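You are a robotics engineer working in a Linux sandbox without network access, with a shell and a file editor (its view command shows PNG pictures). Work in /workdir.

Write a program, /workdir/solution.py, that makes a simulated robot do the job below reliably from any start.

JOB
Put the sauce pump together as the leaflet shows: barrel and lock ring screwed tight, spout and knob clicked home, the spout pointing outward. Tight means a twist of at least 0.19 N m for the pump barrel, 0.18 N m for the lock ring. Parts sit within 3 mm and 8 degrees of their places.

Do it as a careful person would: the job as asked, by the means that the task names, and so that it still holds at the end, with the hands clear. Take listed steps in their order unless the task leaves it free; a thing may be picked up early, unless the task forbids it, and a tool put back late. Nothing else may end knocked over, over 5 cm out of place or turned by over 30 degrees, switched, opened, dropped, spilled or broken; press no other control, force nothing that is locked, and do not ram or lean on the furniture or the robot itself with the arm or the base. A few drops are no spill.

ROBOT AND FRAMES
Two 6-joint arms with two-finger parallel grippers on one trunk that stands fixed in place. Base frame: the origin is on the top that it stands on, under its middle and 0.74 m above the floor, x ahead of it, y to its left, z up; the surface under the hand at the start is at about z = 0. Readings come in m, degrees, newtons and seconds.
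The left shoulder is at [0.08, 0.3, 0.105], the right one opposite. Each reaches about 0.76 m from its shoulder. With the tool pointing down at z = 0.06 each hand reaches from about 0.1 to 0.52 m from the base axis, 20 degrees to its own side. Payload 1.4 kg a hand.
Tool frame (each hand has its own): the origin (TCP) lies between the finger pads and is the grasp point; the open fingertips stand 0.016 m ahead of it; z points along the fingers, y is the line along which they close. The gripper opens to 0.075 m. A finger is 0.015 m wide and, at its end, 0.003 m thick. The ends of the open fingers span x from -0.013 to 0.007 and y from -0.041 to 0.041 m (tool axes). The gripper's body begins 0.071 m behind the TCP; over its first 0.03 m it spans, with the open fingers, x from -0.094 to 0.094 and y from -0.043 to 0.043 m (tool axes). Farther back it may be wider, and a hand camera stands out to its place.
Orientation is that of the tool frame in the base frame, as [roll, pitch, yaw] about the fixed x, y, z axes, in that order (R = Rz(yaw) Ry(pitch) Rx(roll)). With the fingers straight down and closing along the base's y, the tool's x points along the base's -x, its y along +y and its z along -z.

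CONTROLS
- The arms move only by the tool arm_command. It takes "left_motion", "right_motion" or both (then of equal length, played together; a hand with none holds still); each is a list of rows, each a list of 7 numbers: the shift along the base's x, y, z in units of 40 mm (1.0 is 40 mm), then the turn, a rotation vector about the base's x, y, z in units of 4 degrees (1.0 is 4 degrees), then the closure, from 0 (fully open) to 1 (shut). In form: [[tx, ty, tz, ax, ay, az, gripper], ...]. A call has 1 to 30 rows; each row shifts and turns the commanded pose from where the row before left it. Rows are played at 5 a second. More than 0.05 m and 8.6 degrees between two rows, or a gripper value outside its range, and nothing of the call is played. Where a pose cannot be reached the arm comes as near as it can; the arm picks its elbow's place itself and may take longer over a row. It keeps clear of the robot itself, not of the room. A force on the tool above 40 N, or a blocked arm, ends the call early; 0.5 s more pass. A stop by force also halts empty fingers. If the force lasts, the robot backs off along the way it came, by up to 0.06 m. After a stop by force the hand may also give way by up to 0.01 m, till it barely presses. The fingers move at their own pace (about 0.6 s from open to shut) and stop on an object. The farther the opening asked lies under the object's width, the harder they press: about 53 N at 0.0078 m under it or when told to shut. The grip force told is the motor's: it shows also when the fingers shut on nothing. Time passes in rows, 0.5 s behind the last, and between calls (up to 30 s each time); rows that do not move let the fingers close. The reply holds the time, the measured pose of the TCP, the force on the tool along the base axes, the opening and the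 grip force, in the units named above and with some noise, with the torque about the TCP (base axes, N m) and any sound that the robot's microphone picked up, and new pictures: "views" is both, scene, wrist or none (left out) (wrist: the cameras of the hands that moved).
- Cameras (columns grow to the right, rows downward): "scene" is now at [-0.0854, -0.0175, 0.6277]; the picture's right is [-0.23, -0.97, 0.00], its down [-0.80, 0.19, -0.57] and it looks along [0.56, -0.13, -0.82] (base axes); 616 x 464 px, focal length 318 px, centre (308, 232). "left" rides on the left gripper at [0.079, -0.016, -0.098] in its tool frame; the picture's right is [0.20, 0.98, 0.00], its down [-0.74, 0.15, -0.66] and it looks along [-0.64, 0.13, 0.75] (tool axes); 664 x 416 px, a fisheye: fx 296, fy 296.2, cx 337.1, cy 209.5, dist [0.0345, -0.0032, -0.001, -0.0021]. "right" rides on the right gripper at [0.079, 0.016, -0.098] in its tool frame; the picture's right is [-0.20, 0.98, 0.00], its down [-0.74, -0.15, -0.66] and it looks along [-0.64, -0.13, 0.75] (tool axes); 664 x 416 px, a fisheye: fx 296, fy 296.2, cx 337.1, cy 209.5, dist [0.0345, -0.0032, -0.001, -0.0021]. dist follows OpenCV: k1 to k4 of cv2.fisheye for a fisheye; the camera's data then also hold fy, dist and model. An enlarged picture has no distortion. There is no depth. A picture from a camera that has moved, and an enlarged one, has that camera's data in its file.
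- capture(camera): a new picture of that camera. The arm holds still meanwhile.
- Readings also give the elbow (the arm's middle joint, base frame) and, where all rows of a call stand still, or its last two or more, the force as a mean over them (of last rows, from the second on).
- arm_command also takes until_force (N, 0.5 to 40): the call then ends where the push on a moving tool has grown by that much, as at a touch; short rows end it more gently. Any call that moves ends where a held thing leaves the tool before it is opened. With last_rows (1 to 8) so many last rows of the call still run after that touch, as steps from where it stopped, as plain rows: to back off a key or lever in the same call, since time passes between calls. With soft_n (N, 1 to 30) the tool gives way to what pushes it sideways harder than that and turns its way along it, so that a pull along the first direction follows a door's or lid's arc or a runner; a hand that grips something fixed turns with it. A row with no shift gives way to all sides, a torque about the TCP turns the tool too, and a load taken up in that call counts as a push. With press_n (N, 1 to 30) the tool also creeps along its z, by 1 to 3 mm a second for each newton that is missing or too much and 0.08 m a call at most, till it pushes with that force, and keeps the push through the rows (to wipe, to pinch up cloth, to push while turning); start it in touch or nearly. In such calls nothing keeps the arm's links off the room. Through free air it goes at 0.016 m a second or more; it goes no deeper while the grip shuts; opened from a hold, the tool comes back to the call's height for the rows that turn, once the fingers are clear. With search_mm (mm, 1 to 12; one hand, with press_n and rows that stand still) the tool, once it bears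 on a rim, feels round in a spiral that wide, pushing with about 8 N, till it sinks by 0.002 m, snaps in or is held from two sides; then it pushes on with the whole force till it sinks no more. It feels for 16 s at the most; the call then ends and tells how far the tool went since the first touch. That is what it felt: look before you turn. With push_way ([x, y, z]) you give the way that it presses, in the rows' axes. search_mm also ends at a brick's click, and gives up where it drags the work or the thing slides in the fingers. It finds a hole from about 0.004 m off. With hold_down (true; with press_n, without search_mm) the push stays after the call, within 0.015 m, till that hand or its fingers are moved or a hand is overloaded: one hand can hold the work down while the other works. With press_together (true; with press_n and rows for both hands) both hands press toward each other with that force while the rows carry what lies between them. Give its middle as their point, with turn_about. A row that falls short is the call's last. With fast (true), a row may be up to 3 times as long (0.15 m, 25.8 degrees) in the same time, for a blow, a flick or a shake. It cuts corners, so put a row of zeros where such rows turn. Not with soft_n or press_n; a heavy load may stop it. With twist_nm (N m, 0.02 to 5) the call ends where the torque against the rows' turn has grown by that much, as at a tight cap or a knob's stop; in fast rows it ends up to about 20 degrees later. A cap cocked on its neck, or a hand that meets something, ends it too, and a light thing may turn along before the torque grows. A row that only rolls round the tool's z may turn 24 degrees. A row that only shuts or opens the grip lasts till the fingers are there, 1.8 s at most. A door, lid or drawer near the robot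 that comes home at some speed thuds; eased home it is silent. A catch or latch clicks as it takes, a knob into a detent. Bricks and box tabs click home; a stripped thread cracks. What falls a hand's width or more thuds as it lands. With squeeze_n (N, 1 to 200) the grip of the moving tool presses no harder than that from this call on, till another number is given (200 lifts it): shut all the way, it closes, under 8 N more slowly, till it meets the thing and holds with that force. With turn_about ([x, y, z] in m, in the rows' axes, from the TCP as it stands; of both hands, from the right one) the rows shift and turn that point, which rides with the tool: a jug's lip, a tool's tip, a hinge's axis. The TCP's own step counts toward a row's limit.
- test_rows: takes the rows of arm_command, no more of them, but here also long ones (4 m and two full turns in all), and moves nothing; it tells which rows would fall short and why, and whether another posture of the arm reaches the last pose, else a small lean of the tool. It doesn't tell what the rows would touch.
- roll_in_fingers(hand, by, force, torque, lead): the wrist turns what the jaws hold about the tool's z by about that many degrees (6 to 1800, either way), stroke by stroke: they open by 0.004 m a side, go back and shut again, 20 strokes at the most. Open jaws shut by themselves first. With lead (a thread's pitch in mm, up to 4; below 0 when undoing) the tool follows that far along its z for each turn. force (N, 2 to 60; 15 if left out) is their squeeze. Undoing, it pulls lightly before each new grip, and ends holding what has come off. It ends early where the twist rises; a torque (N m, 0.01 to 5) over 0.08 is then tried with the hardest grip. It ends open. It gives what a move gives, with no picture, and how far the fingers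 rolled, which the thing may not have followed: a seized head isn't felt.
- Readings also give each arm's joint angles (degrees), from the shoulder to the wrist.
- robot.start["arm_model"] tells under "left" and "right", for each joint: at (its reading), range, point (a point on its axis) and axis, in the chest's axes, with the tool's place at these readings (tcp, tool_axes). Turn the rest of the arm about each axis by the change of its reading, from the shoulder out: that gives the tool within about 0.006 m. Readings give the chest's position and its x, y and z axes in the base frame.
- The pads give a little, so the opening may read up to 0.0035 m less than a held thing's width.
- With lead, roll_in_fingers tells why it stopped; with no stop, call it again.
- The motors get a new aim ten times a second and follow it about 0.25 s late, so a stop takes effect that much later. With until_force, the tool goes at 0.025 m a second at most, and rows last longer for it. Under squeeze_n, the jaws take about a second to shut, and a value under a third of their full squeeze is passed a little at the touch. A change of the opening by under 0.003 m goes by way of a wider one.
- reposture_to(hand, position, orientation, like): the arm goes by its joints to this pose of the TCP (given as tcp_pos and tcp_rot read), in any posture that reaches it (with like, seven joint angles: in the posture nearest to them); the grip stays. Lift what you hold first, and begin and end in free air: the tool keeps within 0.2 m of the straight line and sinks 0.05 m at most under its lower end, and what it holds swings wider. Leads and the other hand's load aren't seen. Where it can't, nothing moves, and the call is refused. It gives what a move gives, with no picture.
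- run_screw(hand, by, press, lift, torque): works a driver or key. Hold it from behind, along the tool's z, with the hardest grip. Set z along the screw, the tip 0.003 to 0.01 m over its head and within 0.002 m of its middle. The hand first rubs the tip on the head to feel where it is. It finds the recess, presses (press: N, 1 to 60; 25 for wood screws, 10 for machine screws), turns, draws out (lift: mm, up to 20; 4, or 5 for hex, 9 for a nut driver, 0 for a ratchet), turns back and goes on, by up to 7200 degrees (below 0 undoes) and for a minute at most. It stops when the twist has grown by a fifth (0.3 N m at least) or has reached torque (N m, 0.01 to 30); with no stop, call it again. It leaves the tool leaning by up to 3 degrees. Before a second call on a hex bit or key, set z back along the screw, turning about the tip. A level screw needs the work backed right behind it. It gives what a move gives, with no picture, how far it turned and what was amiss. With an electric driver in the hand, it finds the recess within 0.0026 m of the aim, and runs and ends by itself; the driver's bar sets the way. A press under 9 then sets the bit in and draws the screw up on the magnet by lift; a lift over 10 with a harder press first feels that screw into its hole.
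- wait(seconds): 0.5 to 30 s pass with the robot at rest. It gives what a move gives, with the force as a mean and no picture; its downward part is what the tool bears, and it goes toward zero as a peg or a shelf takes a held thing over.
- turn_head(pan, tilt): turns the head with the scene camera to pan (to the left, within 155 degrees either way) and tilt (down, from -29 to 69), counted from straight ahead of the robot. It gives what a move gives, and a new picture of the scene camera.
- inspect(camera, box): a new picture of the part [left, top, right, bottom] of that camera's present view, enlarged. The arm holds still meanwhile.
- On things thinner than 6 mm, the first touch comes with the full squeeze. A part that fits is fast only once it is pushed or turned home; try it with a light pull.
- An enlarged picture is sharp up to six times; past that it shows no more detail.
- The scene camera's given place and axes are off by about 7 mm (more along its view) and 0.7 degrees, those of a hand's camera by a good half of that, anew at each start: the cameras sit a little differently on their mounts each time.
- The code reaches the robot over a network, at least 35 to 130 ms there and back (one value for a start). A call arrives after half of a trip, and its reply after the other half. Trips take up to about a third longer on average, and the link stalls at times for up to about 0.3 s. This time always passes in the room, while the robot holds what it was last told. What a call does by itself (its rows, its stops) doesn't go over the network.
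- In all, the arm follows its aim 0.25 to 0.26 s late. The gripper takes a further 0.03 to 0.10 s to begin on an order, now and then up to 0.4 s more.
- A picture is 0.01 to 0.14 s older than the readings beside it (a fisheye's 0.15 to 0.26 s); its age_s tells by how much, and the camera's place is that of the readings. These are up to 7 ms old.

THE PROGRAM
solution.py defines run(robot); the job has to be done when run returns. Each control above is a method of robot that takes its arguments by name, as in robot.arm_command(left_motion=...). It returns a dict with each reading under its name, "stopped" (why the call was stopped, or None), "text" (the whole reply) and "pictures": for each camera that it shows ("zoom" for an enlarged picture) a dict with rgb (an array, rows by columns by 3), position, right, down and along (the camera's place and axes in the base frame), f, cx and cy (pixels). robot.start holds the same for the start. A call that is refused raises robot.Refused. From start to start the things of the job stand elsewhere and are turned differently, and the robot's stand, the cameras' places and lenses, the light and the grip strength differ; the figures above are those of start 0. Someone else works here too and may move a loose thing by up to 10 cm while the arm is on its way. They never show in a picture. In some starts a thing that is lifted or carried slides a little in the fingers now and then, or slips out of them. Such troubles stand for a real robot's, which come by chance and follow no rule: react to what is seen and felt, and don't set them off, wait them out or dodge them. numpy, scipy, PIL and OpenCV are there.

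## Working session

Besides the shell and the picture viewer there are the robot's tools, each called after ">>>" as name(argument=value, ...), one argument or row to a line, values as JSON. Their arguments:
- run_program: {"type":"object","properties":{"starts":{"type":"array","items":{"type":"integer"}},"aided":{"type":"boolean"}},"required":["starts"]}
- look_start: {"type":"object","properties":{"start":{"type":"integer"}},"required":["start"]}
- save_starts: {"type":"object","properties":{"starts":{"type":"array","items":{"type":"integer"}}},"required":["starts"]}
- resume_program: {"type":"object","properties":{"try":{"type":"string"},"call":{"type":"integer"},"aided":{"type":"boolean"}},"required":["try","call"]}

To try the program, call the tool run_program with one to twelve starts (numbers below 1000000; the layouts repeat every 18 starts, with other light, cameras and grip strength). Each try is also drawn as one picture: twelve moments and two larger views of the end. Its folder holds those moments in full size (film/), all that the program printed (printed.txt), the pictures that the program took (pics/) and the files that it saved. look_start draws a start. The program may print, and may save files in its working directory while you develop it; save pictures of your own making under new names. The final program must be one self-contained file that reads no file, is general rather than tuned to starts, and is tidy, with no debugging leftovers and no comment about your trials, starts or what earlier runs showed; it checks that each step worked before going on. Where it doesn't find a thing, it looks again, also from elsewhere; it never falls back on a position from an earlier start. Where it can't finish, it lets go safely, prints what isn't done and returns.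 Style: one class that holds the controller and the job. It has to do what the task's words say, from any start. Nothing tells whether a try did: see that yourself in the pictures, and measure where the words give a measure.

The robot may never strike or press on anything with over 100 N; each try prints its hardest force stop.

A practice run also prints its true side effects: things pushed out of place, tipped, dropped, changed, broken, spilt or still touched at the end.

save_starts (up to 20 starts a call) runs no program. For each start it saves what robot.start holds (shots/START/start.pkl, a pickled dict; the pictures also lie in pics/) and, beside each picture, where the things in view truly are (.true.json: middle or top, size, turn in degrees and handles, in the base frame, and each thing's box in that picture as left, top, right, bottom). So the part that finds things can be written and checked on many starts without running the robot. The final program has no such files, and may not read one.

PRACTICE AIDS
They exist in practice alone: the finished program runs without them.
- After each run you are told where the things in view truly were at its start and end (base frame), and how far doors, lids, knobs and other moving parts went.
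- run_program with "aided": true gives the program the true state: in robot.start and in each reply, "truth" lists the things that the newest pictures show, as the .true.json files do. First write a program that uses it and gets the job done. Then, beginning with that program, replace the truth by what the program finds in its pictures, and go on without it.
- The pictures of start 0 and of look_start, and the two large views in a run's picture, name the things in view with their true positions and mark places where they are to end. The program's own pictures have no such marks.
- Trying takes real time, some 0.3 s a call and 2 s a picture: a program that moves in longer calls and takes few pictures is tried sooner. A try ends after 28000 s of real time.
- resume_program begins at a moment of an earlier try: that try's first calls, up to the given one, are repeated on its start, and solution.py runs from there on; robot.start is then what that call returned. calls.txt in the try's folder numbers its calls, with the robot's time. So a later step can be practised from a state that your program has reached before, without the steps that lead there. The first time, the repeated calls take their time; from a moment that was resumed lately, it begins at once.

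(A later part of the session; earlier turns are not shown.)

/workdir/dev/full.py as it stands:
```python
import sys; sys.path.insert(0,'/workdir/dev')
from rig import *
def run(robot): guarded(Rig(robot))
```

View /workdir/runs/042_start300/film.png

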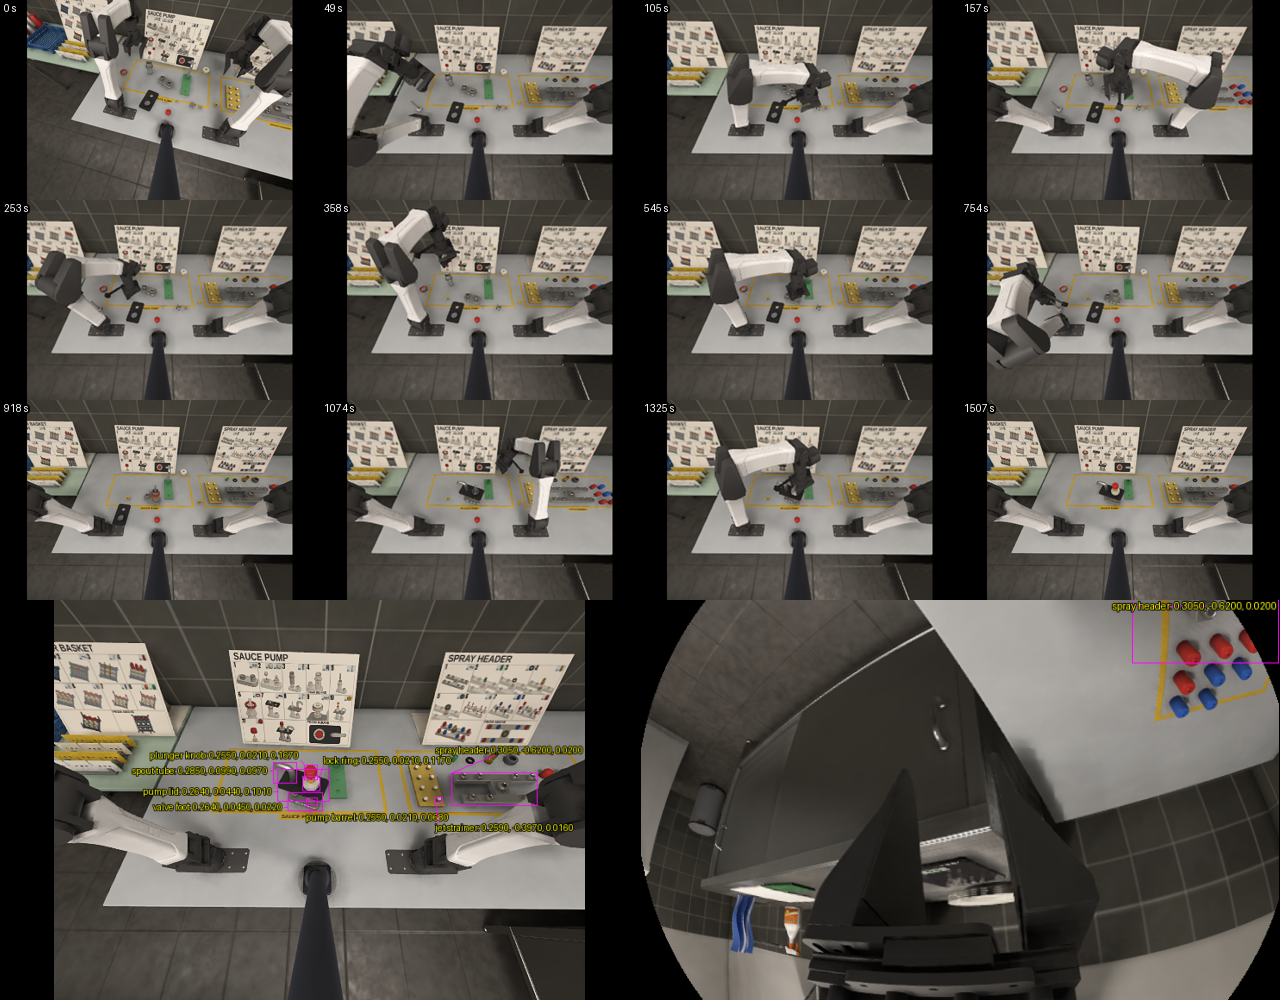

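```bash
cd /workdir; cp -r src old/src_042; cp pump.py old/solution_042.py; ls runs/042_start300 runs/042_start300/film | head -30; grep -c . runs/042_start300/calls.txt; sed -n '400,404p' runs/042_start300/calls.txt | cut -c1-200
```

```text
runs/042_start300:
calls.txt
film
film.png
pics
printed.txt
solution.py

runs/042_start300/film:
00_0s.png
01_49s.png
02_105s.png
03_157s.png
04_253s.png
05_358s.png
06_545s.png
07_754s.png
08_918s.png
09_1074s.png
10_1325s.png
11_1507s.png
805
400 747.4 s arm_command
401 749.7 s arm_command
402 750.5 s arm_command
403 751.3 s arm_command
404 752.9 s arm_command
```

```bash
cd /workdir
cp dev/full.py solution.py
```

```text
(no output)
```

>>> run_program(
  starts=[306,307,308,309,310,311,312,313,314,315,316,317],
)

```text
start 306: the program ran to its end; ended at 1386 s after 748 calls; force stops 0; side effects: none; picture: runs/043_start306/film.png
truly, at the start (base frame, m): valve foot middle [0.172, 0.018, 0.022], turned -99.0 degrees; large ball middle [0.241, -0.008, 0.01], turned -103.0 degrees; small ball middle [0.322, -0.217, 0.007], turned 2.0 degrees; return spring middle [0.173, -0.191, 0.018], turned -171.0 degrees; plunger middle [0.254, -0.063, 0.05], turned -151.0 degrees; lid gasket middle [0.319, 0.005, 0.004], turned 174.0 degrees; pump lid middle [0.426, 0.031, 0.007], turned -89.0 degrees; portion collar middle [0.406, -0.236, 0.005], turned -87.0 degrees; portion collar middle [0.352, -0.323, 0.005], turned 129.0 degrees; pump barrel middle [0.283, 0.142, 0.05], turned 43.0 degrees; spout tube middle [0.403, -0.129, 0.068], turned 6.0 degrees; lock ring middle [0.521, -0.269, 0.009], turned 26.0 degrees; plunger knob middle [0.273, -0.35, 0.012], turned 17.0 degrees; jet strainer middle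 [0.391, -0.453, 0.016], turned 90.0 degrees; jet strainer middle [0.347, -0.453, 0.016], turned 90.0 degrees; jet strainer middle [0.303, -0.453, 0.016], turned 90.0 degrees
truly, at the end (base frame, m): valve foot middle [0.179, 0.05, 0.022], turned 94.0 degrees; large ball middle [0.181, 0.024, 0.028], turned -90.0 degrees; small ball middle [0.177, 0.082, 0.025], turned -7.0 degrees; return spring middle [0.18, 0.024, 0.048], turned -105.0 degrees; plunger middle [0.181, 0.025, 0.116], turned -161.0 degrees; lid gasket middle [0.181, 0.025, 0.09], turned 150.0 degrees; pump lid middle [0.179, 0.05, 0.101], turned 95.0 degrees; portion collar middle [0.181, 0.025, 0.132], turned -23.0 degrees; portion collar middle [0.181, 0.025, 0.142], turned -151.0 degrees; pump barrel middle [0.181, 0.024, 0.068], turned 19.0 degrees; spout tube middle [0.175, 0.108, 0.097], turned 95.0 degrees; lock ring middle [0.181, 0.024, 0.117], turned 95.0 degrees; plunger knob middle [0.181, 0.025, 0.167], turned 96.0 degrees; jet strainer middle [0.259, -0.497, 0.016], turned 90.0 degrees; jet strainer middle [0.259, -0.453, 0.016], turned 90.0 degrees; spray header middle [0.305, -0.72, 0.02], turned -90.0 degrees
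The pump is put together.
calls 748 clock 1385.7 cpu 154

start 307: the program ran to its end; ended at 1417 s after 763 calls; force stops 0; side effects: none; picture: runs/043_start307/film.png
truly, at the start (base frame, m): valve foot middle [0.092, 0.024, 0.022], turned -84.0 degrees; large ball middle [0.457, -0.112, 0.01], turned 165.0 degrees; small ball middle [0.203, -0.133, 0.007], turned -128.0 degrees; return spring middle [0.324, 0.254, 0.018], turned 120.0 degrees; plunger middle [0.393, 0.336, 0.05], turned -78.0 degrees; lid gasket middle [0.235, 0.356, 0.004], turned -82.0 degrees; pump lid middle [0.412, 0.216, 0.007], turned -92.0 degrees; portion collar middle [0.388, -0.167, 0.005], turned -70.0 degrees; portion collar middle [0.31, 0.098, 0.005], turned 8.0 degrees; pump barrel middle [0.341, 0.503, 0.05], turned 44.0 degrees; spout tube middle [0.398, 0.028, 0.068], turned 37.0 degrees; lock ring middle [0.242, 0.111, 0.009], turned -104.0 degrees; plunger knob middle [0.312, 0.147, 0.012], turned -10.0 degrees; jet strainer middle [0.391, -0.297, 0.016], turned 90.0 degrees; jet strainer middle [0.391, -0.253, 0.016], turned 90.0 degrees; jet strainer middle [0.347, -0.297, 0.016], turned 90.0 degrees
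truly, at the end (base frame, m): valve foot middle [0.17, -0.035, 0.022], turned 67.0 degrees; large ball middle [0.159, -0.06, 0.028], turned -157.0 degrees; small ball middle [0.182, -0.006, 0.025], turned -94.0 degrees; return spring middle [0.161, -0.059, 0.048], turned 51.0 degrees; lid gasket middle [0.16, -0.059, 0.09], turned 151.0 degrees; pump lid middle [0.169, -0.037, 0.101], turned 67.0 degrees; portion collar middle [0.159, -0.059, 0.132], turned -19.0 degrees; portion collar middle [0.159, -0.059, 0.142], turned -15.0 degrees; pump barrel middle [0.16, -0.059, 0.068], turned -69.0 degrees; spout tube middle [0.191, 0.019, 0.097], turned 68.0 degrees; lock ring middle [0.16, -0.059, 0.117], turned -77.0 degrees; plunger knob middle [0.159, -0.059, 0.167], turned -48.0 degrees; kitchen scale middle [-0.26, -0.97, 0.169], turned 180.0 degrees; spray header middle [0.305, -0.52, 0.02], turned -90.0 degrees
The pump is put together.
calls 763 clock 1416.8 cpu 149

start 308: the program ran to its end; ended at 1455 s after 757 calls; force stops 0; side effects: none; picture: runs/043_start308/film.png
truly, at the start (base frame, m): valve foot middle [0.139, 0.083, 0.022], turned -96.0 degrees; large ball middle [0.172, -0.049, 0.01], turned 118.0 degrees; small ball middle [0.295, -0.04, 0.007], turned -74.0 degrees; return spring middle [0.178, -0.105, 0.018], turned -111.0 degrees; plunger middle [0.454, 0.206, 0.05], turned 48.0 degrees; lid gasket middle [0.332, 0.041, 0.004], turned 168.0 degrees; pump lid middle [0.403, -0.084, 0.007], turned 9.0 degrees; portion collar middle [0.228, -0.088, 0.005], turned -74.0 degrees; portion collar middle [0.318, -0.267, 0.005], turned 172.0 degrees; pump barrel middle [0.212, 0.198, 0.05], turned -109.0 degrees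; spout tube middle [0.41, -0.205, 0.068], turned 0.0 degrees; lock ring middle [0.414, -0.289, 0.009], turned 174.0 degrees; plunger knob middle [0.317, -0.329, 0.012], turned -163.0 degrees; drying block middle [0.33, -0.205, 0.017], turned -90.0 degrees; jet strainer middle [0.391, -0.453, 0.016], turned 90.0 degrees; jet strainer middle [0.347, -0.453, 0.016], turned 90.0 degrees
truly, at the end (base frame, m): valve foot middle [0.177, 0.046, 0.022], turned 90.0 degrees; large ball middle [0.177, 0.02, 0.028], turned 112.0 degrees; small ball middle [0.177, 0.078, 0.025], turned -114.0 degrees; return spring middle [0.176, 0.019, 0.048], turned -123.0 degrees; plunger middle [0.177, 0.02, 0.116], turned 1.0 degrees; pump lid middle [0.178, 0.044, 0.101], turned 89.0 degrees; portion collar middle [0.177, 0.02, 0.142], turned -15.0 degrees; portion collar middle [0.178, 0.02, 0.132], turned -173.0 degrees; pump barrel middle [0.177, 0.02, 0.068], turned -125.0 degrees; spout tube middle [0.178, 0.104, 0.097], turned 89.0 degrees; lock ring middle [0.177, 0.02, 0.117], turned -137.0 degrees; plunger knob middle [0.177, 0.02, 0.167], turned -85.0 degrees; jet strainer middle [0.259, -0.497, 0.016], turned 90.0 degrees; jet strainer middle [0.259, -0.453, 0.016], turned 90.0 degrees; spray header middle [0.305, -0.72, 0.02], turned -90.0 degrees; strainer block middle [0.325, -0.475, 0.007], turned -90.0 degrees
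The pump is put together.
calls 757 clock 1455.3 cpu 154

start 309: the program ran to its end; ended at 1422 s after 765 calls; force stops 0; side effects: none; picture: runs/043_start309/film.png
truly, at the start (base frame, m): valve foot middle [0.464, 0.354, 0.022], turned 74.0 degrees; large ball middle [0.313, -0.046, 0.01], turned 102.0 degrees; small ball middle [0.331, 0.14, 0.007], turned 60.0 degrees; return spring middle [0.146, 0.094, 0.018], turned -84.0 degrees; plunger middle [0.258, 0.377, 0.05], turned -100.0 degrees; lid gasket middle [0.189, -0.019, 0.004], turned -144.0 degrees; pump lid middle [0.435, 0.159, 0.007], turned -81.0 degrees; portion collar middle [0.216, 0.146, 0.005], turned 33.0 degrees; portion collar middle [0.226, 0.071, 0.005], turned -170.0 degrees; pump barrel middle [0.07, 0.149, 0.05], turned -98.0 degrees; spout tube middle [0.427, -0.14, 0.068], turned -5.0 degrees; lock ring middle [0.274, 0.21, 0.009], turned -100.0 degrees; plunger knob middle [0.338, 0.08, 0.012], turned -109.0 degrees; jet strainer middle [0.391, -0.353, 0.016], turned 90.0 degrees; jet strainer middle [0.347, -0.353, 0.016], turned 90.0 degrees; jet strainer middle [0.391, -0.397, 0.016], turned 90.0 degrees
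truly, at the end (base frame, m): valve foot middle [0.152, -0.035, 0.022], turned 111.0 degrees; large ball middle [0.161, -0.06, 0.028], turned 117.0 degrees; small ball middle [0.141, -0.005, 0.025], turned 88.0 degrees; return spring middle [0.162, -0.059, 0.048], turned -95.0 degrees; plunger middle [0.161, -0.059, 0.116], turned 176.0 degrees; lid gasket middle [0.161, -0.059, 0.09], turned -123.0 degrees; pump lid middle [0.152, -0.036, 0.101], turned 111.0 degrees; portion collar middle [0.162, -0.059, 0.142], turned 8.0 degrees; portion collar middle [0.162, -0.059, 0.132], turned -178.0 degrees; pump barrel middle [0.161, -0.059, 0.068], turned -107.0 degrees; spout tube middle [0.131, 0.019, 0.097], turned 111.0 degrees; lock ring middle [0.161, -0.059, 0.117], turned -179.0 degrees; plunger knob middle [0.161, -0.059, 0.167], turned -88.0 degrees; spray header middle [0.305, -0.62, 0.02], turned -90.0 degrees; jet strainer middle [0.259, -0.397, 0.016], turned 90.0 degrees; jet strainer middle [0.259, -0.353, 0.016], turned 90.0 degrees
The pump is put together.
calls 765 clock 1422.0 cpu 149

start 310: the program ran to its end; ended at 1516 s after 762 calls; force stops 0; side effects: none; picture: runs/043_start310/film.png
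truly, at the start (base frame, m): valve foot middle [0.258, 0.014, 0.022], turned 73.0 degrees; large ball middle [0.181, -0.294, 0.01], turned -118.0 degrees; small ball middle [0.399, -0.11, 0.007], turned 90.0 degrees; return spring middle [0.29, 0.111, 0.018], turned 134.0 degrees; plunger middle [0.384, 0.287, 0.05], turned -32.0 degrees; lid gasket middle [0.201, 0.212, 0.004], turned 65.0 degrees; pump lid middle [0.369, 0.072, 0.007], turned -92.0 degrees; portion collar middle [0.18, -0.041, 0.005], turned -172.0 degrees; portion collar middle [0.181, 0.008, 0.005], turned 122.0 degrees; pump barrel middle [0.292, 0.219, 0.05], turned 48.0 degrees; spout tube middle [0.331, -0.173, 0.068], turned 1.0 degrees; lock ring middle [0.003, -0.127, 0.009], turned 60.0 degrees; plunger knob middle [0.364, -0.041, 0.012], turned -44.0 degrees; jet strainer middle [0.341, -0.403, 0.016], turned 90.0 degrees; jet strainer middle [0.297, -0.403, 0.016], turned 90.0 degrees; jet strainer middle [0.341, -0.447, 0.016], turned 90.0 degrees
truly, at the end (base frame, m): valve foot middle [0.181, 0.068, 0.022], turned 89.0 degrees; small ball middle [0.182, 0.1, 0.025], turned 163.0 degrees; return spring middle [0.18, 0.042, 0.048], turned 104.0 degrees; lid gasket middle [0.181, 0.043, 0.09], turned 90.0 degrees; pump lid middle [0.181, 0.067, 0.101], turned 89.0 degrees; portion collar middle [0.181, 0.042, 0.132], turned 154.0 degrees; portion collar middle [0.181, 0.042, 0.142], turned 137.0 degrees; pump barrel middle [0.181, 0.042, 0.068], turned 2.0 degrees; spout tube middle [0.183, 0.126, 0.097], turned 89.0 degrees; lock ring middle [0.181, 0.042, 0.117], turned 33.0 degrees; plunger knob middle [0.181, 0.042, 0.167], turned -59.0 degrees; spray header middle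 [0.255, -0.67, 0.02], turned -90.0 degrees; jet strainer middle [0.209, -0.447, 0.016], turned 90.0 degrees; jet strainer middle [0.209, -0.403, 0.016], turned 90.0 degrees; jet strainer middle [0.253, -0.447, 0.016], turned 90.0 degrees; jet strainer middle [0.253, -0.403, 0.016], turned 90.0 degrees
Trouble: the collar is not where it was.
The pump is put together.
calls 762 clock 1515.7 cpu 172

start 311: the program ran to its end; ended at 1436 s after 776 calls; force stops 0; side effects: none; picture: runs/043_start311/film.png
truly, at the start (base frame, m): valve foot middle [0.298, 0.014, 0.022], turned -136.0 degrees; large ball middle [0.198, 0.149, 0.01], turned 86.0 degrees; small ball middle [0.336, 0.17, 0.007], turned -145.0 degrees; return spring middle [0.497, 0.331, 0.018], turned -135.0 degrees; plunger middle [0.304, 0.31, 0.05], turned -173.0 degrees; lid gasket middle [0.138, 0.044, 0.004], turned 102.0 degrees; pump lid middle [0.443, 0.137, 0.007], turned -88.0 degrees; portion collar middle [0.186, -0.04, 0.005], turned -126.0 degrees; portion collar middle [0.215, -0.211, 0.005], turned 174.0 degrees; pump barrel middle [0.281, 0.173, 0.05], turned -167.0 degrees; spout tube middle [0.449, -0.13, 0.068], turned 2.0 degrees; lock ring middle [0.42, -0.025, 0.009], turned -109.0 degrees; plunger knob middle [0.268, -0.271, 0.012], turned 168.0 degrees; jet strainer middle [0.391, -0.353, 0.016], turned 90.0 degrees; jet strainer middle [0.347, -0.353, 0.016], turned 90.0 degrees; jet strainer middle [0.391, -0.397, 0.016], turned 90.0 degrees
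truly, at the end (base frame, m): valve foot middle [0.216, 0.026, 0.022], turned 96.0 degrees; large ball middle [0.219, 0.0, 0.028], turned 96.0 degrees; lid gasket middle [0.219, 0.0, 0.09], turned 65.0 degrees; pump lid middle [0.217, 0.025, 0.101], turned 95.0 degrees; portion collar middle [0.219, 0.0, 0.132], turned -151.0 degrees; portion collar middle [0.219, 0.0, 0.142], turned 179.0 degrees; pump barrel middle [0.219, 0.0, 0.068], turned 173.0 degrees; spout tube middle [0.21, 0.084, 0.097], turned 98.0 degrees; lock ring middle [0.219, 0.0, 0.118], turned -99.0 degrees; plunger knob middle [0.218, 0.0, 0.167], turned -112.0 degrees; spray header middle [0.305, -0.62, 0.02], turned -90.0 degrees
The pump is put together.
calls 776 clock 1435.6 cpu 152

start 312: the program ran to its end; ended at 1447 s after 783 calls; force stops 0; side effects: none; picture: runs/043_start312/film.png
truly, at the start (base frame, m): valve foot middle [0.271, -0.071, 0.022], turned -32.0 degrees; large ball middle [0.146, -0.152, 0.01], turned 158.0 degrees; small ball middle [0.269, -0.249, 0.007], turned 14.0 degrees; return spring middle [0.35, 0.016, 0.018], turned -166.0 degrees; plunger middle [0.43, -0.008, 0.05], turned 22.0 degrees; lid gasket middle [0.153, 0.044, 0.004], turned 123.0 degrees; pump lid middle [0.389, 0.089, 0.007], turned 1.0 degrees; portion collar middle [0.41, -0.299, 0.005], turned 63.0 degrees; portion collar middle [0.436, -0.243, 0.005], turned 92.0 degrees; pump barrel middle [0.275, 0.208, 0.05], turned 132.0 degrees; spout tube middle [0.443, -0.182, 0.068], turned -4.0 degrees; lock ring middle [0.405, 0.233, 0.009], turned -112.0 degrees; plunger knob middle [0.172, -0.205, 0.012], turned 81.0 degrees; drying block middle [0.363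, -0.176, 0.017], turned -94.0 degrees; jet strainer middle [0.391, -0.453, 0.016], turned 90.0 degrees; jet strainer middle [0.347, -0.453, 0.016], turned 90.0 degrees
truly, at the end (base frame, m): valve foot middle [0.239, 0.028, 0.022], turned 89.0 degrees; large ball middle [0.238, 0.002, 0.028], turned 172.0 degrees; small ball middle [0.24, 0.06, 0.025], turned -30.0 degrees; plunger middle [0.238, 0.001, 0.116], turned 41.0 degrees; lid gasket middle [0.238, 0.002, 0.09], turned 92.0 degrees; pump lid middle [0.239, 0.026, 0.101], turned 88.0 degrees; portion collar middle [0.239, 0.002, 0.132], turned 136.0 degrees; portion collar middle [0.238, 0.001, 0.142], turned 105.0 degrees; pump barrel middle [0.239, 0.002, 0.068], turned 86.0 degrees; spout tube middle [0.241, 0.086, 0.097], turned 87.0 degrees; lock ring middle [0.239, 0.002, 0.117], turned -170.0 degrees; plunger knob middle [0.238, 0.001, 0.167], turned 95.0 degrees; spray header middle [0.305, -0.72, 0.02], turned -90.0 degrees; strainer block middle [0.325, -0.475, 0.007], turned -90.0 degrees
Trouble: the foot slipped out of the fingers.
The pump is put together.
calls 783 clock 1446.6 cpu 171

start 313: the program ran to its end; ended at 1407 s after 732 calls; force stops 0; side effects: none; picture: runs/043_start313/film.png
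truly, at the start (base frame, m): valve foot middle [0.291, -0.075, 0.022], turned 105.0 degrees; large ball middle [0.365, -0.063, 0.01], turned -92.0 degrees; small ball middle [0.315, -0.315, 0.007], turned 84.0 degrees; return spring middle [0.352, 0.142, 0.018], turned 178.0 degrees; plunger middle [0.36, 0.058, 0.05], turned -164.0 degrees; lid gasket middle [0.212, 0.173, 0.004], turned 38.0 degrees; pump lid middle [0.439, -0.043, 0.007], turned -93.0 degrees; portion collar middle [0.229, -0.323, 0.005], turned -173.0 degrees; portion collar middle [0.415, -0.292, 0.005], turned -65.0 degrees; pump barrel middle [0.369, 0.248, 0.05], turned 138.0 degrees; spout tube middle [0.363, -0.237, 0.068], turned -20.0 degrees; lock ring middle [0.353, -0.388, 0.009], turned 75.0 degrees; plunger knob middle [0.08, -0.117, 0.012], turned 105.0 degrees; drying block middle [0.288, -0.209, 0.017], turned -110.0 degrees; jet strainer middle [0.391, -0.503, 0.016], turned 90.0 degrees; jet strainer middle [0.347, -0.503, 0.016], turned 90.0 degrees
truly, at the end (base frame, m): valve foot middle [0.219, 0.028, 0.022], turned 89.0 degrees; large ball middle [0.218, 0.002, 0.028], turned -77.0 degrees; return spring middle [0.219, 0.002, 0.048], turned 137.0 degrees; lid gasket middle [0.219, 0.002, 0.09], turned 14.0 degrees; pump lid middle [0.219, 0.027, 0.101], turned 90.0 degrees; portion collar middle [0.219, 0.001, 0.142], turned -83.0 degrees; portion collar middle [0.219, 0.001, 0.132], turned -6.0 degrees; pump barrel middle [0.219, 0.002, 0.068], turned 77.0 degrees; spout tube middle [0.22, 0.086, 0.097], turned 90.0 degrees; lock ring middle [0.219, 0.002, 0.117], turned 140.0 degrees; plunger knob middle [0.219, 0.001, 0.167], turned 105.0 degrees; jet strainer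 middle [0.259, -0.547, 0.016], turned 90.0 degrees; jet strainer middle [0.259, -0.503, 0.016], turned 90.0 degrees; jet strainer middle [0.303, -0.547, 0.016], turned 90.0 degrees; jet strainer middle [0.303, -0.503, 0.016], turned 90.0 degrees; spray header middle [0.305, -0.77, 0.02], turned -90.0 degrees
The pump is put together.
calls 732 clock 1406.6 cpu 148

start 314: the program ran to its end; ended at 1577 s after 851 calls; force stops 0; side effects: none; picture: runs/043_start314/film.png
truly, at the start (base frame, m): valve foot middle [0.316, 0.172, 0.022], turned -11.0 degrees; large ball middle [0.398, -0.148, 0.01], turned -87.0 degrees; return spring middle [0.243, -0.121, 0.018], turned -59.0 degrees; plunger middle [0.307, 0.061, 0.05], turned -76.0 degrees; lid gasket middle [0.322, -0.121, 0.004], turned -34.0 degrees; pump lid middle [0.437, 0.024, 0.007], turned -101.0 degrees; portion collar middle [0.104, -0.038, 0.005], turned 57.0 degrees; portion collar middle [0.317, -0.32, 0.005], turned 115.0 degrees; pump barrel middle [0.154, 0.129, 0.05], turned 124.0 degrees; spout tube middle [0.435, -0.211, 0.068], turned 11.0 degrees; lock ring middle [0.412, -0.117, 0.009], turned 89.0 degrees; plunger knob middle [0.306, -0.033, 0.012], turned 157.0 degrees; drying block middle [0.356, -0.226, 0.017], turned -79.0 degrees; jet strainer middle [0.391, -0.453, 0.016], turned 90.0 degrees; jet strainer middle [0.347, -0.453, 0.016], turned 90.0 degrees; jet strainer middle [0.303, -0.453, 0.016], turned 90.0 degrees
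truly, at the end (base frame, m): valve foot middle [0.201, -0.013, 0.022], turned 92.0 degrees; small ball middle [0.2, 0.019, 0.025], turned -67.0 degrees; return spring middle [0.203, -0.038, 0.048], turned -46.0 degrees; plunger middle [0.202, -0.039, 0.116], turned -74.0 degrees; lid gasket middle [0.202, -0.039, 0.09], turned -3.0 degrees; pump lid middle [0.202, -0.014, 0.101], turned 92.0 degrees; portion collar middle [0.203, -0.039, 0.132], turned 29.0 degrees; portion collar middle [0.203, -0.039, 0.142], turned 178.0 degrees; pump barrel middle [0.202, -0.039, 0.068], turned 114.0 degrees; spout tube middle [0.198, 0.045, 0.097], turned 94.0 degrees; lock ring middle [0.202, -0.039, 0.118], turned 109.0 degrees; plunger knob middle [0.202, -0.039, 0.167], turned -126.0 degrees; jet strainer middle [0.259, -0.497, 0.016], turned 90.0 degrees; jet strainer middle [0.259, -0.453, 0.016], turned 90.0 degrees; spray header middle [0.305, -0.72, 0.02], turned -90.0 degrees; jet strainer middle [0.303, -0.497, 0.016], turned 90.0 degrees
The pump is put together.
calls 851 clock 1576.7 cpu 165

start 315: the program ran to its end; ended at 1381 s after 756 calls; force stops 0; side effects: none; picture: runs/043_start315/film.png
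truly, at the start (base frame, m): valve foot middle [0.232, 0.01, 0.022], turned 36.0 degrees; large ball middle [0.237, -0.431, 0.01], turned -101.0 degrees; return spring middle [0.083, -0.011, 0.018], turned 1.0 degrees; plunger middle [0.472, 0.21, 0.05], turned 70.0 degrees; lid gasket middle [0.409, 0.158, 0.004], turned -95.0 degrees; pump lid middle [0.377, -0.018, 0.007], turned -96.0 degrees; portion collar middle [0.378, -0.151, 0.005], turned -70.0 degrees; portion collar middle [0.23, -0.193, 0.005], turned 133.0 degrees; pump barrel middle [0.312, 0.223, 0.05], turned 123.0 degrees; spout tube middle [0.345, -0.256, 0.068], turned 14.0 degrees; lock ring middle [0.227, -0.123, 0.009], turned -22.0 degrees; plunger knob middle [0.289, -0.379, 0.012], turned 175.0 degrees; drying block middle [0.267, -0.276, 0.017], turned -76.0 degrees; jet strainer middle [0.341, -0.503, 0.016], turned 90.0 degrees; sauce pump leaflet middle [0.562, -0.106, 0.133], turned -91.0 degrees; jet strainer middle [0.297, -0.503, 0.016], turned 90.0 degrees
truly, at the end (base frame, m): valve foot middle [0.218, 0.029, 0.022], turned 88.0 degrees; small ball middle [0.218, 0.061, 0.025], turned 168.0 degrees; return spring middle [0.216, 0.004, 0.048], turned 128.0 degrees; plunger middle [0.216, 0.003, 0.116], turned 23.0 degrees; lid gasket middle [0.217, 0.003, 0.09], turned -137.0 degrees; pump lid middle [0.218, 0.029, 0.101], turned 88.0 degrees; portion collar middle [0.217, 0.003, 0.132], turned -42.0 degrees; portion collar middle [0.216, 0.003, 0.142], turned 147.0 degrees; pump barrel middle [0.217, 0.003, 0.068], turned 75.0 degrees; spout tube middle [0.219, 0.087, 0.097], turned 89.0 degrees; lock ring middle [0.217, 0.003, 0.117], turned -48.0 degrees; plunger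 knob middle [0.216, 0.003, 0.167], turned -112.0 degrees; jet strainer middle [0.209, -0.547, 0.016], turned 90.0 degrees; jet strainer middle [0.209, -0.503, 0.016], turned 90.0 degrees; jet strainer middle [0.253, -0.547, 0.016], turned 90.0 degrees; jet strainer middle [0.253, -0.503, 0.016], turned 90.0 degrees
The pump is put together.
calls 756 clock 1381.3 cpu 145

start 316: the program ran to its end; ended at 1496 s after 793 calls; force stops 0; side effects: none; picture: runs/043_start316/film.png
truly, at the start (base frame, m): valve foot middle [0.111, -0.109, 0.022], turned -86.0 degrees; large ball middle [0.435, -0.005, 0.01], turned 113.0 degrees; small ball middle [0.431, -0.221, 0.007], turned 66.0 degrees; return spring middle [0.263, 0.268, 0.018], turned 68.0 degrees; plunger middle [0.2, 0.259, 0.05], turned 79.0 degrees; lid gasket middle [0.212, -0.031, 0.004], turned -4.0 degrees; pump lid middle [0.336, 0.023, 0.007], turned -87.0 degrees; portion collar middle [0.179, -0.242, 0.005], turned 61.0 degrees; portion collar middle [0.431, -0.068, 0.005], turned -34.0 degrees; pump barrel middle [0.215, 0.077, 0.05], turned -91.0 degrees; spout tube middle [0.36, -0.155, 0.068], turned 0.0 degrees; lock ring middle [0.172, -0.338, 0.009], turned -6.0 degrees; plunger knob middle [0.344, -0.223, 0.012], turned -138.0 degrees; jet strainer middle [0.341, -0.403, 0.016], turned 90.0 degrees; jet strainer middle [0.297, -0.403, 0.016], turned 90.0 degrees; jet strainer middle [0.341, -0.447, 0.016], turned 90.0 degrees
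truly, at the end (base frame, m): valve foot middle [0.152, 0.087, 0.022], turned 112.0 degrees; small ball middle [0.141, 0.117, 0.025], turned 126.0 degrees; plunger middle [0.162, 0.063, 0.116], turned -3.0 degrees; lid gasket middle [0.162, 0.063, 0.09], turned -43.0 degrees; pump lid middle [0.152, 0.087, 0.101], turned 112.0 degrees; portion collar middle [0.162, 0.063, 0.132], turned 142.0 degrees; portion collar middle [0.162, 0.063, 0.142], turned -57.0 degrees; pump barrel middle [0.162, 0.063, 0.068], turned -100.0 degrees; spout tube middle [0.131, 0.141, 0.097], turned 110.0 degrees; lock ring middle [0.162, 0.063, 0.117], turned 110.0 degrees; plunger knob middle [0.162, 0.063, 0.167], turned -101.0 degrees; spray header middle [0.255, -0.67, 0.02], turned -90.0 degrees; jet strainer middle [0.209, -0.447, 0.016], turned 90.0 degrees; jet strainer middle [0.209, -0.403, 0.016], turned 90.0 degrees; jet strainer middle [0.253, -0.447, 0.016], turned 90.0 degrees; jet strainer middle [0.253, -0.403, 0.016], turned 90.0 degrees
Trouble: the right arm was stopped on its way: out of reach.
The pump is put together.
calls 793 clock 1496.2 cpu 174

start 317: the program ran to its end; ended at 1391 s after 728 calls; force stops 0; side effects: none; picture: runs/043_start317/film.png
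truly, at the start (base frame, m): valve foot middle [0.278, 0.091, 0.022], turned -170.0 degrees; large ball middle [0.449, -0.283, 0.01], turned 88.0 degrees; return spring middle [0.398, 0.106, 0.018], turned 173.0 degrees; plunger middle [0.148, 0.163, 0.05], turned 94.0 degrees; lid gasket middle [0.383, 0.205, 0.004], turned -76.0 degrees; pump lid middle [0.414, -0.063, 0.007], turned -105.0 degrees; portion collar middle [0.313, -0.135, 0.005], turned -88.0 degrees; pump barrel middle [0.505, 0.251, 0.05], turned 27.0 degrees; spout tube middle [0.4, -0.236, 0.068], turned -11.0 degrees; lock ring middle [0.276, -0.022, 0.009], turned -156.0 degrees; plunger knob middle [0.331, -0.318, 0.012], turned 163.0 degrees; drying block middle [0.321, -0.221, 0.017], turned -101.0 degrees; jet strainer middle [0.391, -0.453, 0.016], turned 90.0 degrees; jet strainer middle [0.347, -0.453, 0.016], turned 90.0 degrees; jet strainer middle [0.303, -0.453, 0.016], turned 90.0 degrees; strainer block middle [0.325, -0.475, 0.007], turned -90.0 degrees
truly, at the end (base frame, m): valve foot middle [0.15, -0.015, 0.022], turned 111.0 degrees; small ball middle [0.138, 0.015, 0.025], turned 34.0 degrees; return spring middle [0.158, -0.039, 0.048], turned 137.0 degrees; plunger middle [0.159, -0.039, 0.116], turned 85.0 degrees; pump lid middle [0.15, -0.016, 0.101], turned 112.0 degrees; portion collar middle [0.159, -0.039, 0.132], turned 2.0 degrees; portion collar middle [0.159, -0.038, 0.142], turned -52.0 degrees; pump barrel middle [0.159, -0.039, 0.068], turned -42.0 degrees; spout tube middle [0.129, 0.039, 0.097], turned 111.0 degrees; lock ring middle [0.159, -0.039, 0.117], turned -160.0 degrees; plunger knob middle [0.159, -0.039, 0.167], turned -131.0 degrees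; jet strainer middle [0.259, -0.497, 0.016], turned 90.0 degrees; jet strainer middle [0.259, -0.453, 0.016], turned 90.0 degrees; spray header middle [0.305, -0.72, 0.02], turned -90.0 degrees; jet strainer middle [0.303, -0.497, 0.016], turned 90.0 degrees; jet strainer middle [0.303, -0.453, 0.016], turned 90.0 degrees
The pump is put together.
calls 728 clock 1390.5 cpu 145
```

```bash
cd /workdir; grep -n "TROUBLE" -B3 runs/043_start316/log.txt | cut -c1-330 | head -8; python3 - <<'EOF' | cut -c1-260 | head -50
import re,glob,collections
S=collections.defaultdict(list);low=collections.defaultdict(list);oth=collections.Counter()
for f in sorted(glob.glob('/workdir/runs/043_*/log.txt')):
    st=f.split('start')[1][:3];prev=None
    for l in open(f):
        m=re.match(r'\[(\d+)\]\s+(fit|find) ([a-z ]+?) (-?[\d.]+) ',l)
        if m: S[m[2]+' '+m[3]].append((float(m[4]),st,m[1]))
        m=re.match(r'\[(\d+)\]\s+pump (-?[\d.]+) ',l)
        if m: S['pump'].append((float(m[2]),st,m[1]))
        m=re.match(r'\[(\d+)\] LOWER ([a-z ]+) (True|False) \[([^\]]*)\] (\w*)',l)
        if m:
            low[m[2]].append((m[3],float(m[4].split()[2]),m[5],st))
        if 'out of reach' in l: oth['reach '+st]+=1
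        if 'SITS' in l and 'False' in l: oth['sits '+st]+=1
        if 'LOOK' in l and '0.08' in l.split('from')[0][-8:]: oth['search '+st]+=1
for k,v in sorted(S.items()): print(k,len(v),' '.join(f'{a:.2f}@{b}/{c}' for a,b,c in sorted(v)[:5]))
for k,v in low.items(): print(k,'fails',[x[3] for x in v if x[0]=='False'],'z',min(x[1] for x in v if x[0]=='True'),max(x[1] for x in v if x[0]=='True'),collections.Counter(x[2] for x in v if x[0]=='True'))
print(oth)
EOF
```

```text
51-[160]   fit foot 0.66 at [ 270.   -240.52    0.  ] d [-0.01 -0.78  0.  ] w [-0.   -0.   -0.12]
52-[167]   fit foot 0.71 at [ 264.92 -243.69   52.39] d [0.35 0.54 0.57] w [ 0.17 -0.18 -0.04]
53-[167] SETDOWN merit 2.2 to [160.  60.   0.] tilt 0 q [74.02 48.22 59.12 72.04  1.4   1.37]
54:[169] TROUBLE the right arm was stopped on its way: out of reach ['lay_foot', 'set_down', 'set_down', 'hover', 'travel']
find barrel 27 0.63@310/105 0.63@310/125 0.63@310/18 0.63@311/107 0.63@311/18
find collar 27 0.84@316/107 0.84@316/18 0.84@316/194 0.85@309/111 0.85@309/18
find foot 27 0.56@314/18 0.57@314/109 0.62@311/107 0.62@311/18 0.64@310/18
find gasket 27 0.92@309/111 0.92@309/18 0.92@313/107 0.92@313/18 0.93@310/105
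find knob 27 0.72@315/107 0.72@315/18 0.74@308/113 0.74@308/18 0.75@306/107
find large ball 27 0.52@315/18 0.55@315/107 0.59@309/111 0.60@309/18 0.62@316/107
find lid 27 0.86@311/107 0.86@311/18 0.87@309/111 0.87@309/18 0.88@306/107
find plunger 27 0.70@317/109 0.70@317/18 0.72@312/113 0.72@312/141 0.72@312/18
find ring 27 0.53@307/113 0.53@307/18 0.53@316/107 0.53@316/18 0.54@315/107
find second collar 27 0.80@316/107 0.80@316/18 0.80@316/194 0.81@314/109 0.82@314/18
find small ball 33 0.00@314/114 0.00@314/121 0.00@314/125 0.00@314/129 0.25@311/18
find spring 27 0.38@311/107 0.38@312/113 0.39@311/18 0.39@312/141 0.40@314/109
find stand 27 0.77@309/111 0.77@309/18 0.77@315/107 0.77@315/18 0.78@311/107
fit barrel 152 0.63@314/315 0.63@315/335 0.64@307/263 0.64@307/306 0.64@311/361
fit collar 71 0.04@310/110 0.54@311/701 0.57@311/706 0.61@310/689 0.62@310/694
fit foot 91 0.51@314/204 0.54@314/208 0.57@308/136 0.58@307/136 0.59@314/167
fit gasket 66 0.72@312/452 0.73@307/446 0.74@308/438 0.74@311/441 0.74@311/446
fit knob 60 0.67@314/842 0.69@314/837 0.70@314/834 0.71@315/731 0.73@306/724
fit large ball 12 0.45@306/160 0.56@317/139 0.64@309/168 0.72@313/138 0.76@312/172
fit lid 133 0.67@314/543 0.73@315/442 0.76@308/517 0.76@313/453 0.77@308/469
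fit plunger 156 0.00@306/748 0.00@307/763 0.00@308/757 0.00@309/765 0.00@310/762
fit ring 162 0.47@307/599 0.47@307/614 0.48@311/686 0.48@314/220 0.49@314/237
fit second collar 65 0.58@308/717 0.60@310/719 0.62@308/712 0.62@310/724 0.64@307/715
fit small ball 12 0.48@310/212 0.70@308/199 0.71@316/256 0.71@317/172 0.76@314/274
fit spout 175 0.47@307/113 0.47@307/18 0.59@312/113 0.59@312/141 0.59@312/18
fit spring 51 0.34@312/375 0.40@306/362 0.40@309/364 0.43@306/369 0.43@314/446
fit stand 12 0.59@314/581 0.60@315/480 0.62@312/510 0.63@316/551 0.64@307/503
pump 635 0.56@306/470 0.56@316/784 0.58@306/739 0.58@311/686 0.58@316/780
large ball fails [] z -0.47 1.92 Counter({'': 12})
small ball fails ['314'] z -4.43 1.74 Counter({'': 12})
barrel fails ['306', '312', '315'] z 0.33 0.99 Counter({'': 12})
spring fails ['310', '313', '315'] z -1.35 0.84 Counter({'': 12})
plunger fails [] z 0.0 0.87 Counter({'': 12})
gasket fails ['311'] z -0.52 0.41 Counter({'': 12})
lid fails ['306'] z -1.34 1.0 Counter({'': 12})
spout fails ['311'] z -0.69 0.55 Counter({'snap': 12})
ring fails ['309', '314'] z -0.68 0.4 Counter({'': 12})
collar fails [] z -1.03 1.06 Counter({'': 12})
second collar fails [] z -1.48 1.62 Counter({'': 12})
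knob fails [] z -1.56 0.01 Counter({'snap': 10, '': 2})
Counter({'search 314': 5, 'search 311': 1, 'reach 316': 1})
```

```bash
cd /workdir && ls && cmp pump.py old/solution_042.py && echo same && wc -l pump.py src/* && cat build.sh && ls runs | tail -20
```

```text
__pycache__
build.sh
dev
old
pics
pump.py
runs
shots
solution.py
src
start0
tmp
tools.py
same
  2173 pump.py
   224 src/10_geometry.py
   195 src/20_calibration.py
   198 src/30_shapes.py
    31 src/35_parts.py
   330 src/40_vision.py
   286 src/50_planning.py
   403 src/60_controller.py
   197 src/70_handling.py
   161 src/80_fitting.py
   148 src/90_job.py
  4346 total
#!/bin/sh
cd /workdir; cat src/*.py > pump.py
041_start210
041_start211
042_start300
042_start301
042_start302
042_start303
042_start304
042_start305
043_start306
043_start307
043_start308
043_start309
043_start310
043_start311
043_start312
043_start313
043_start314
043_start315
043_start316
043_start317
```

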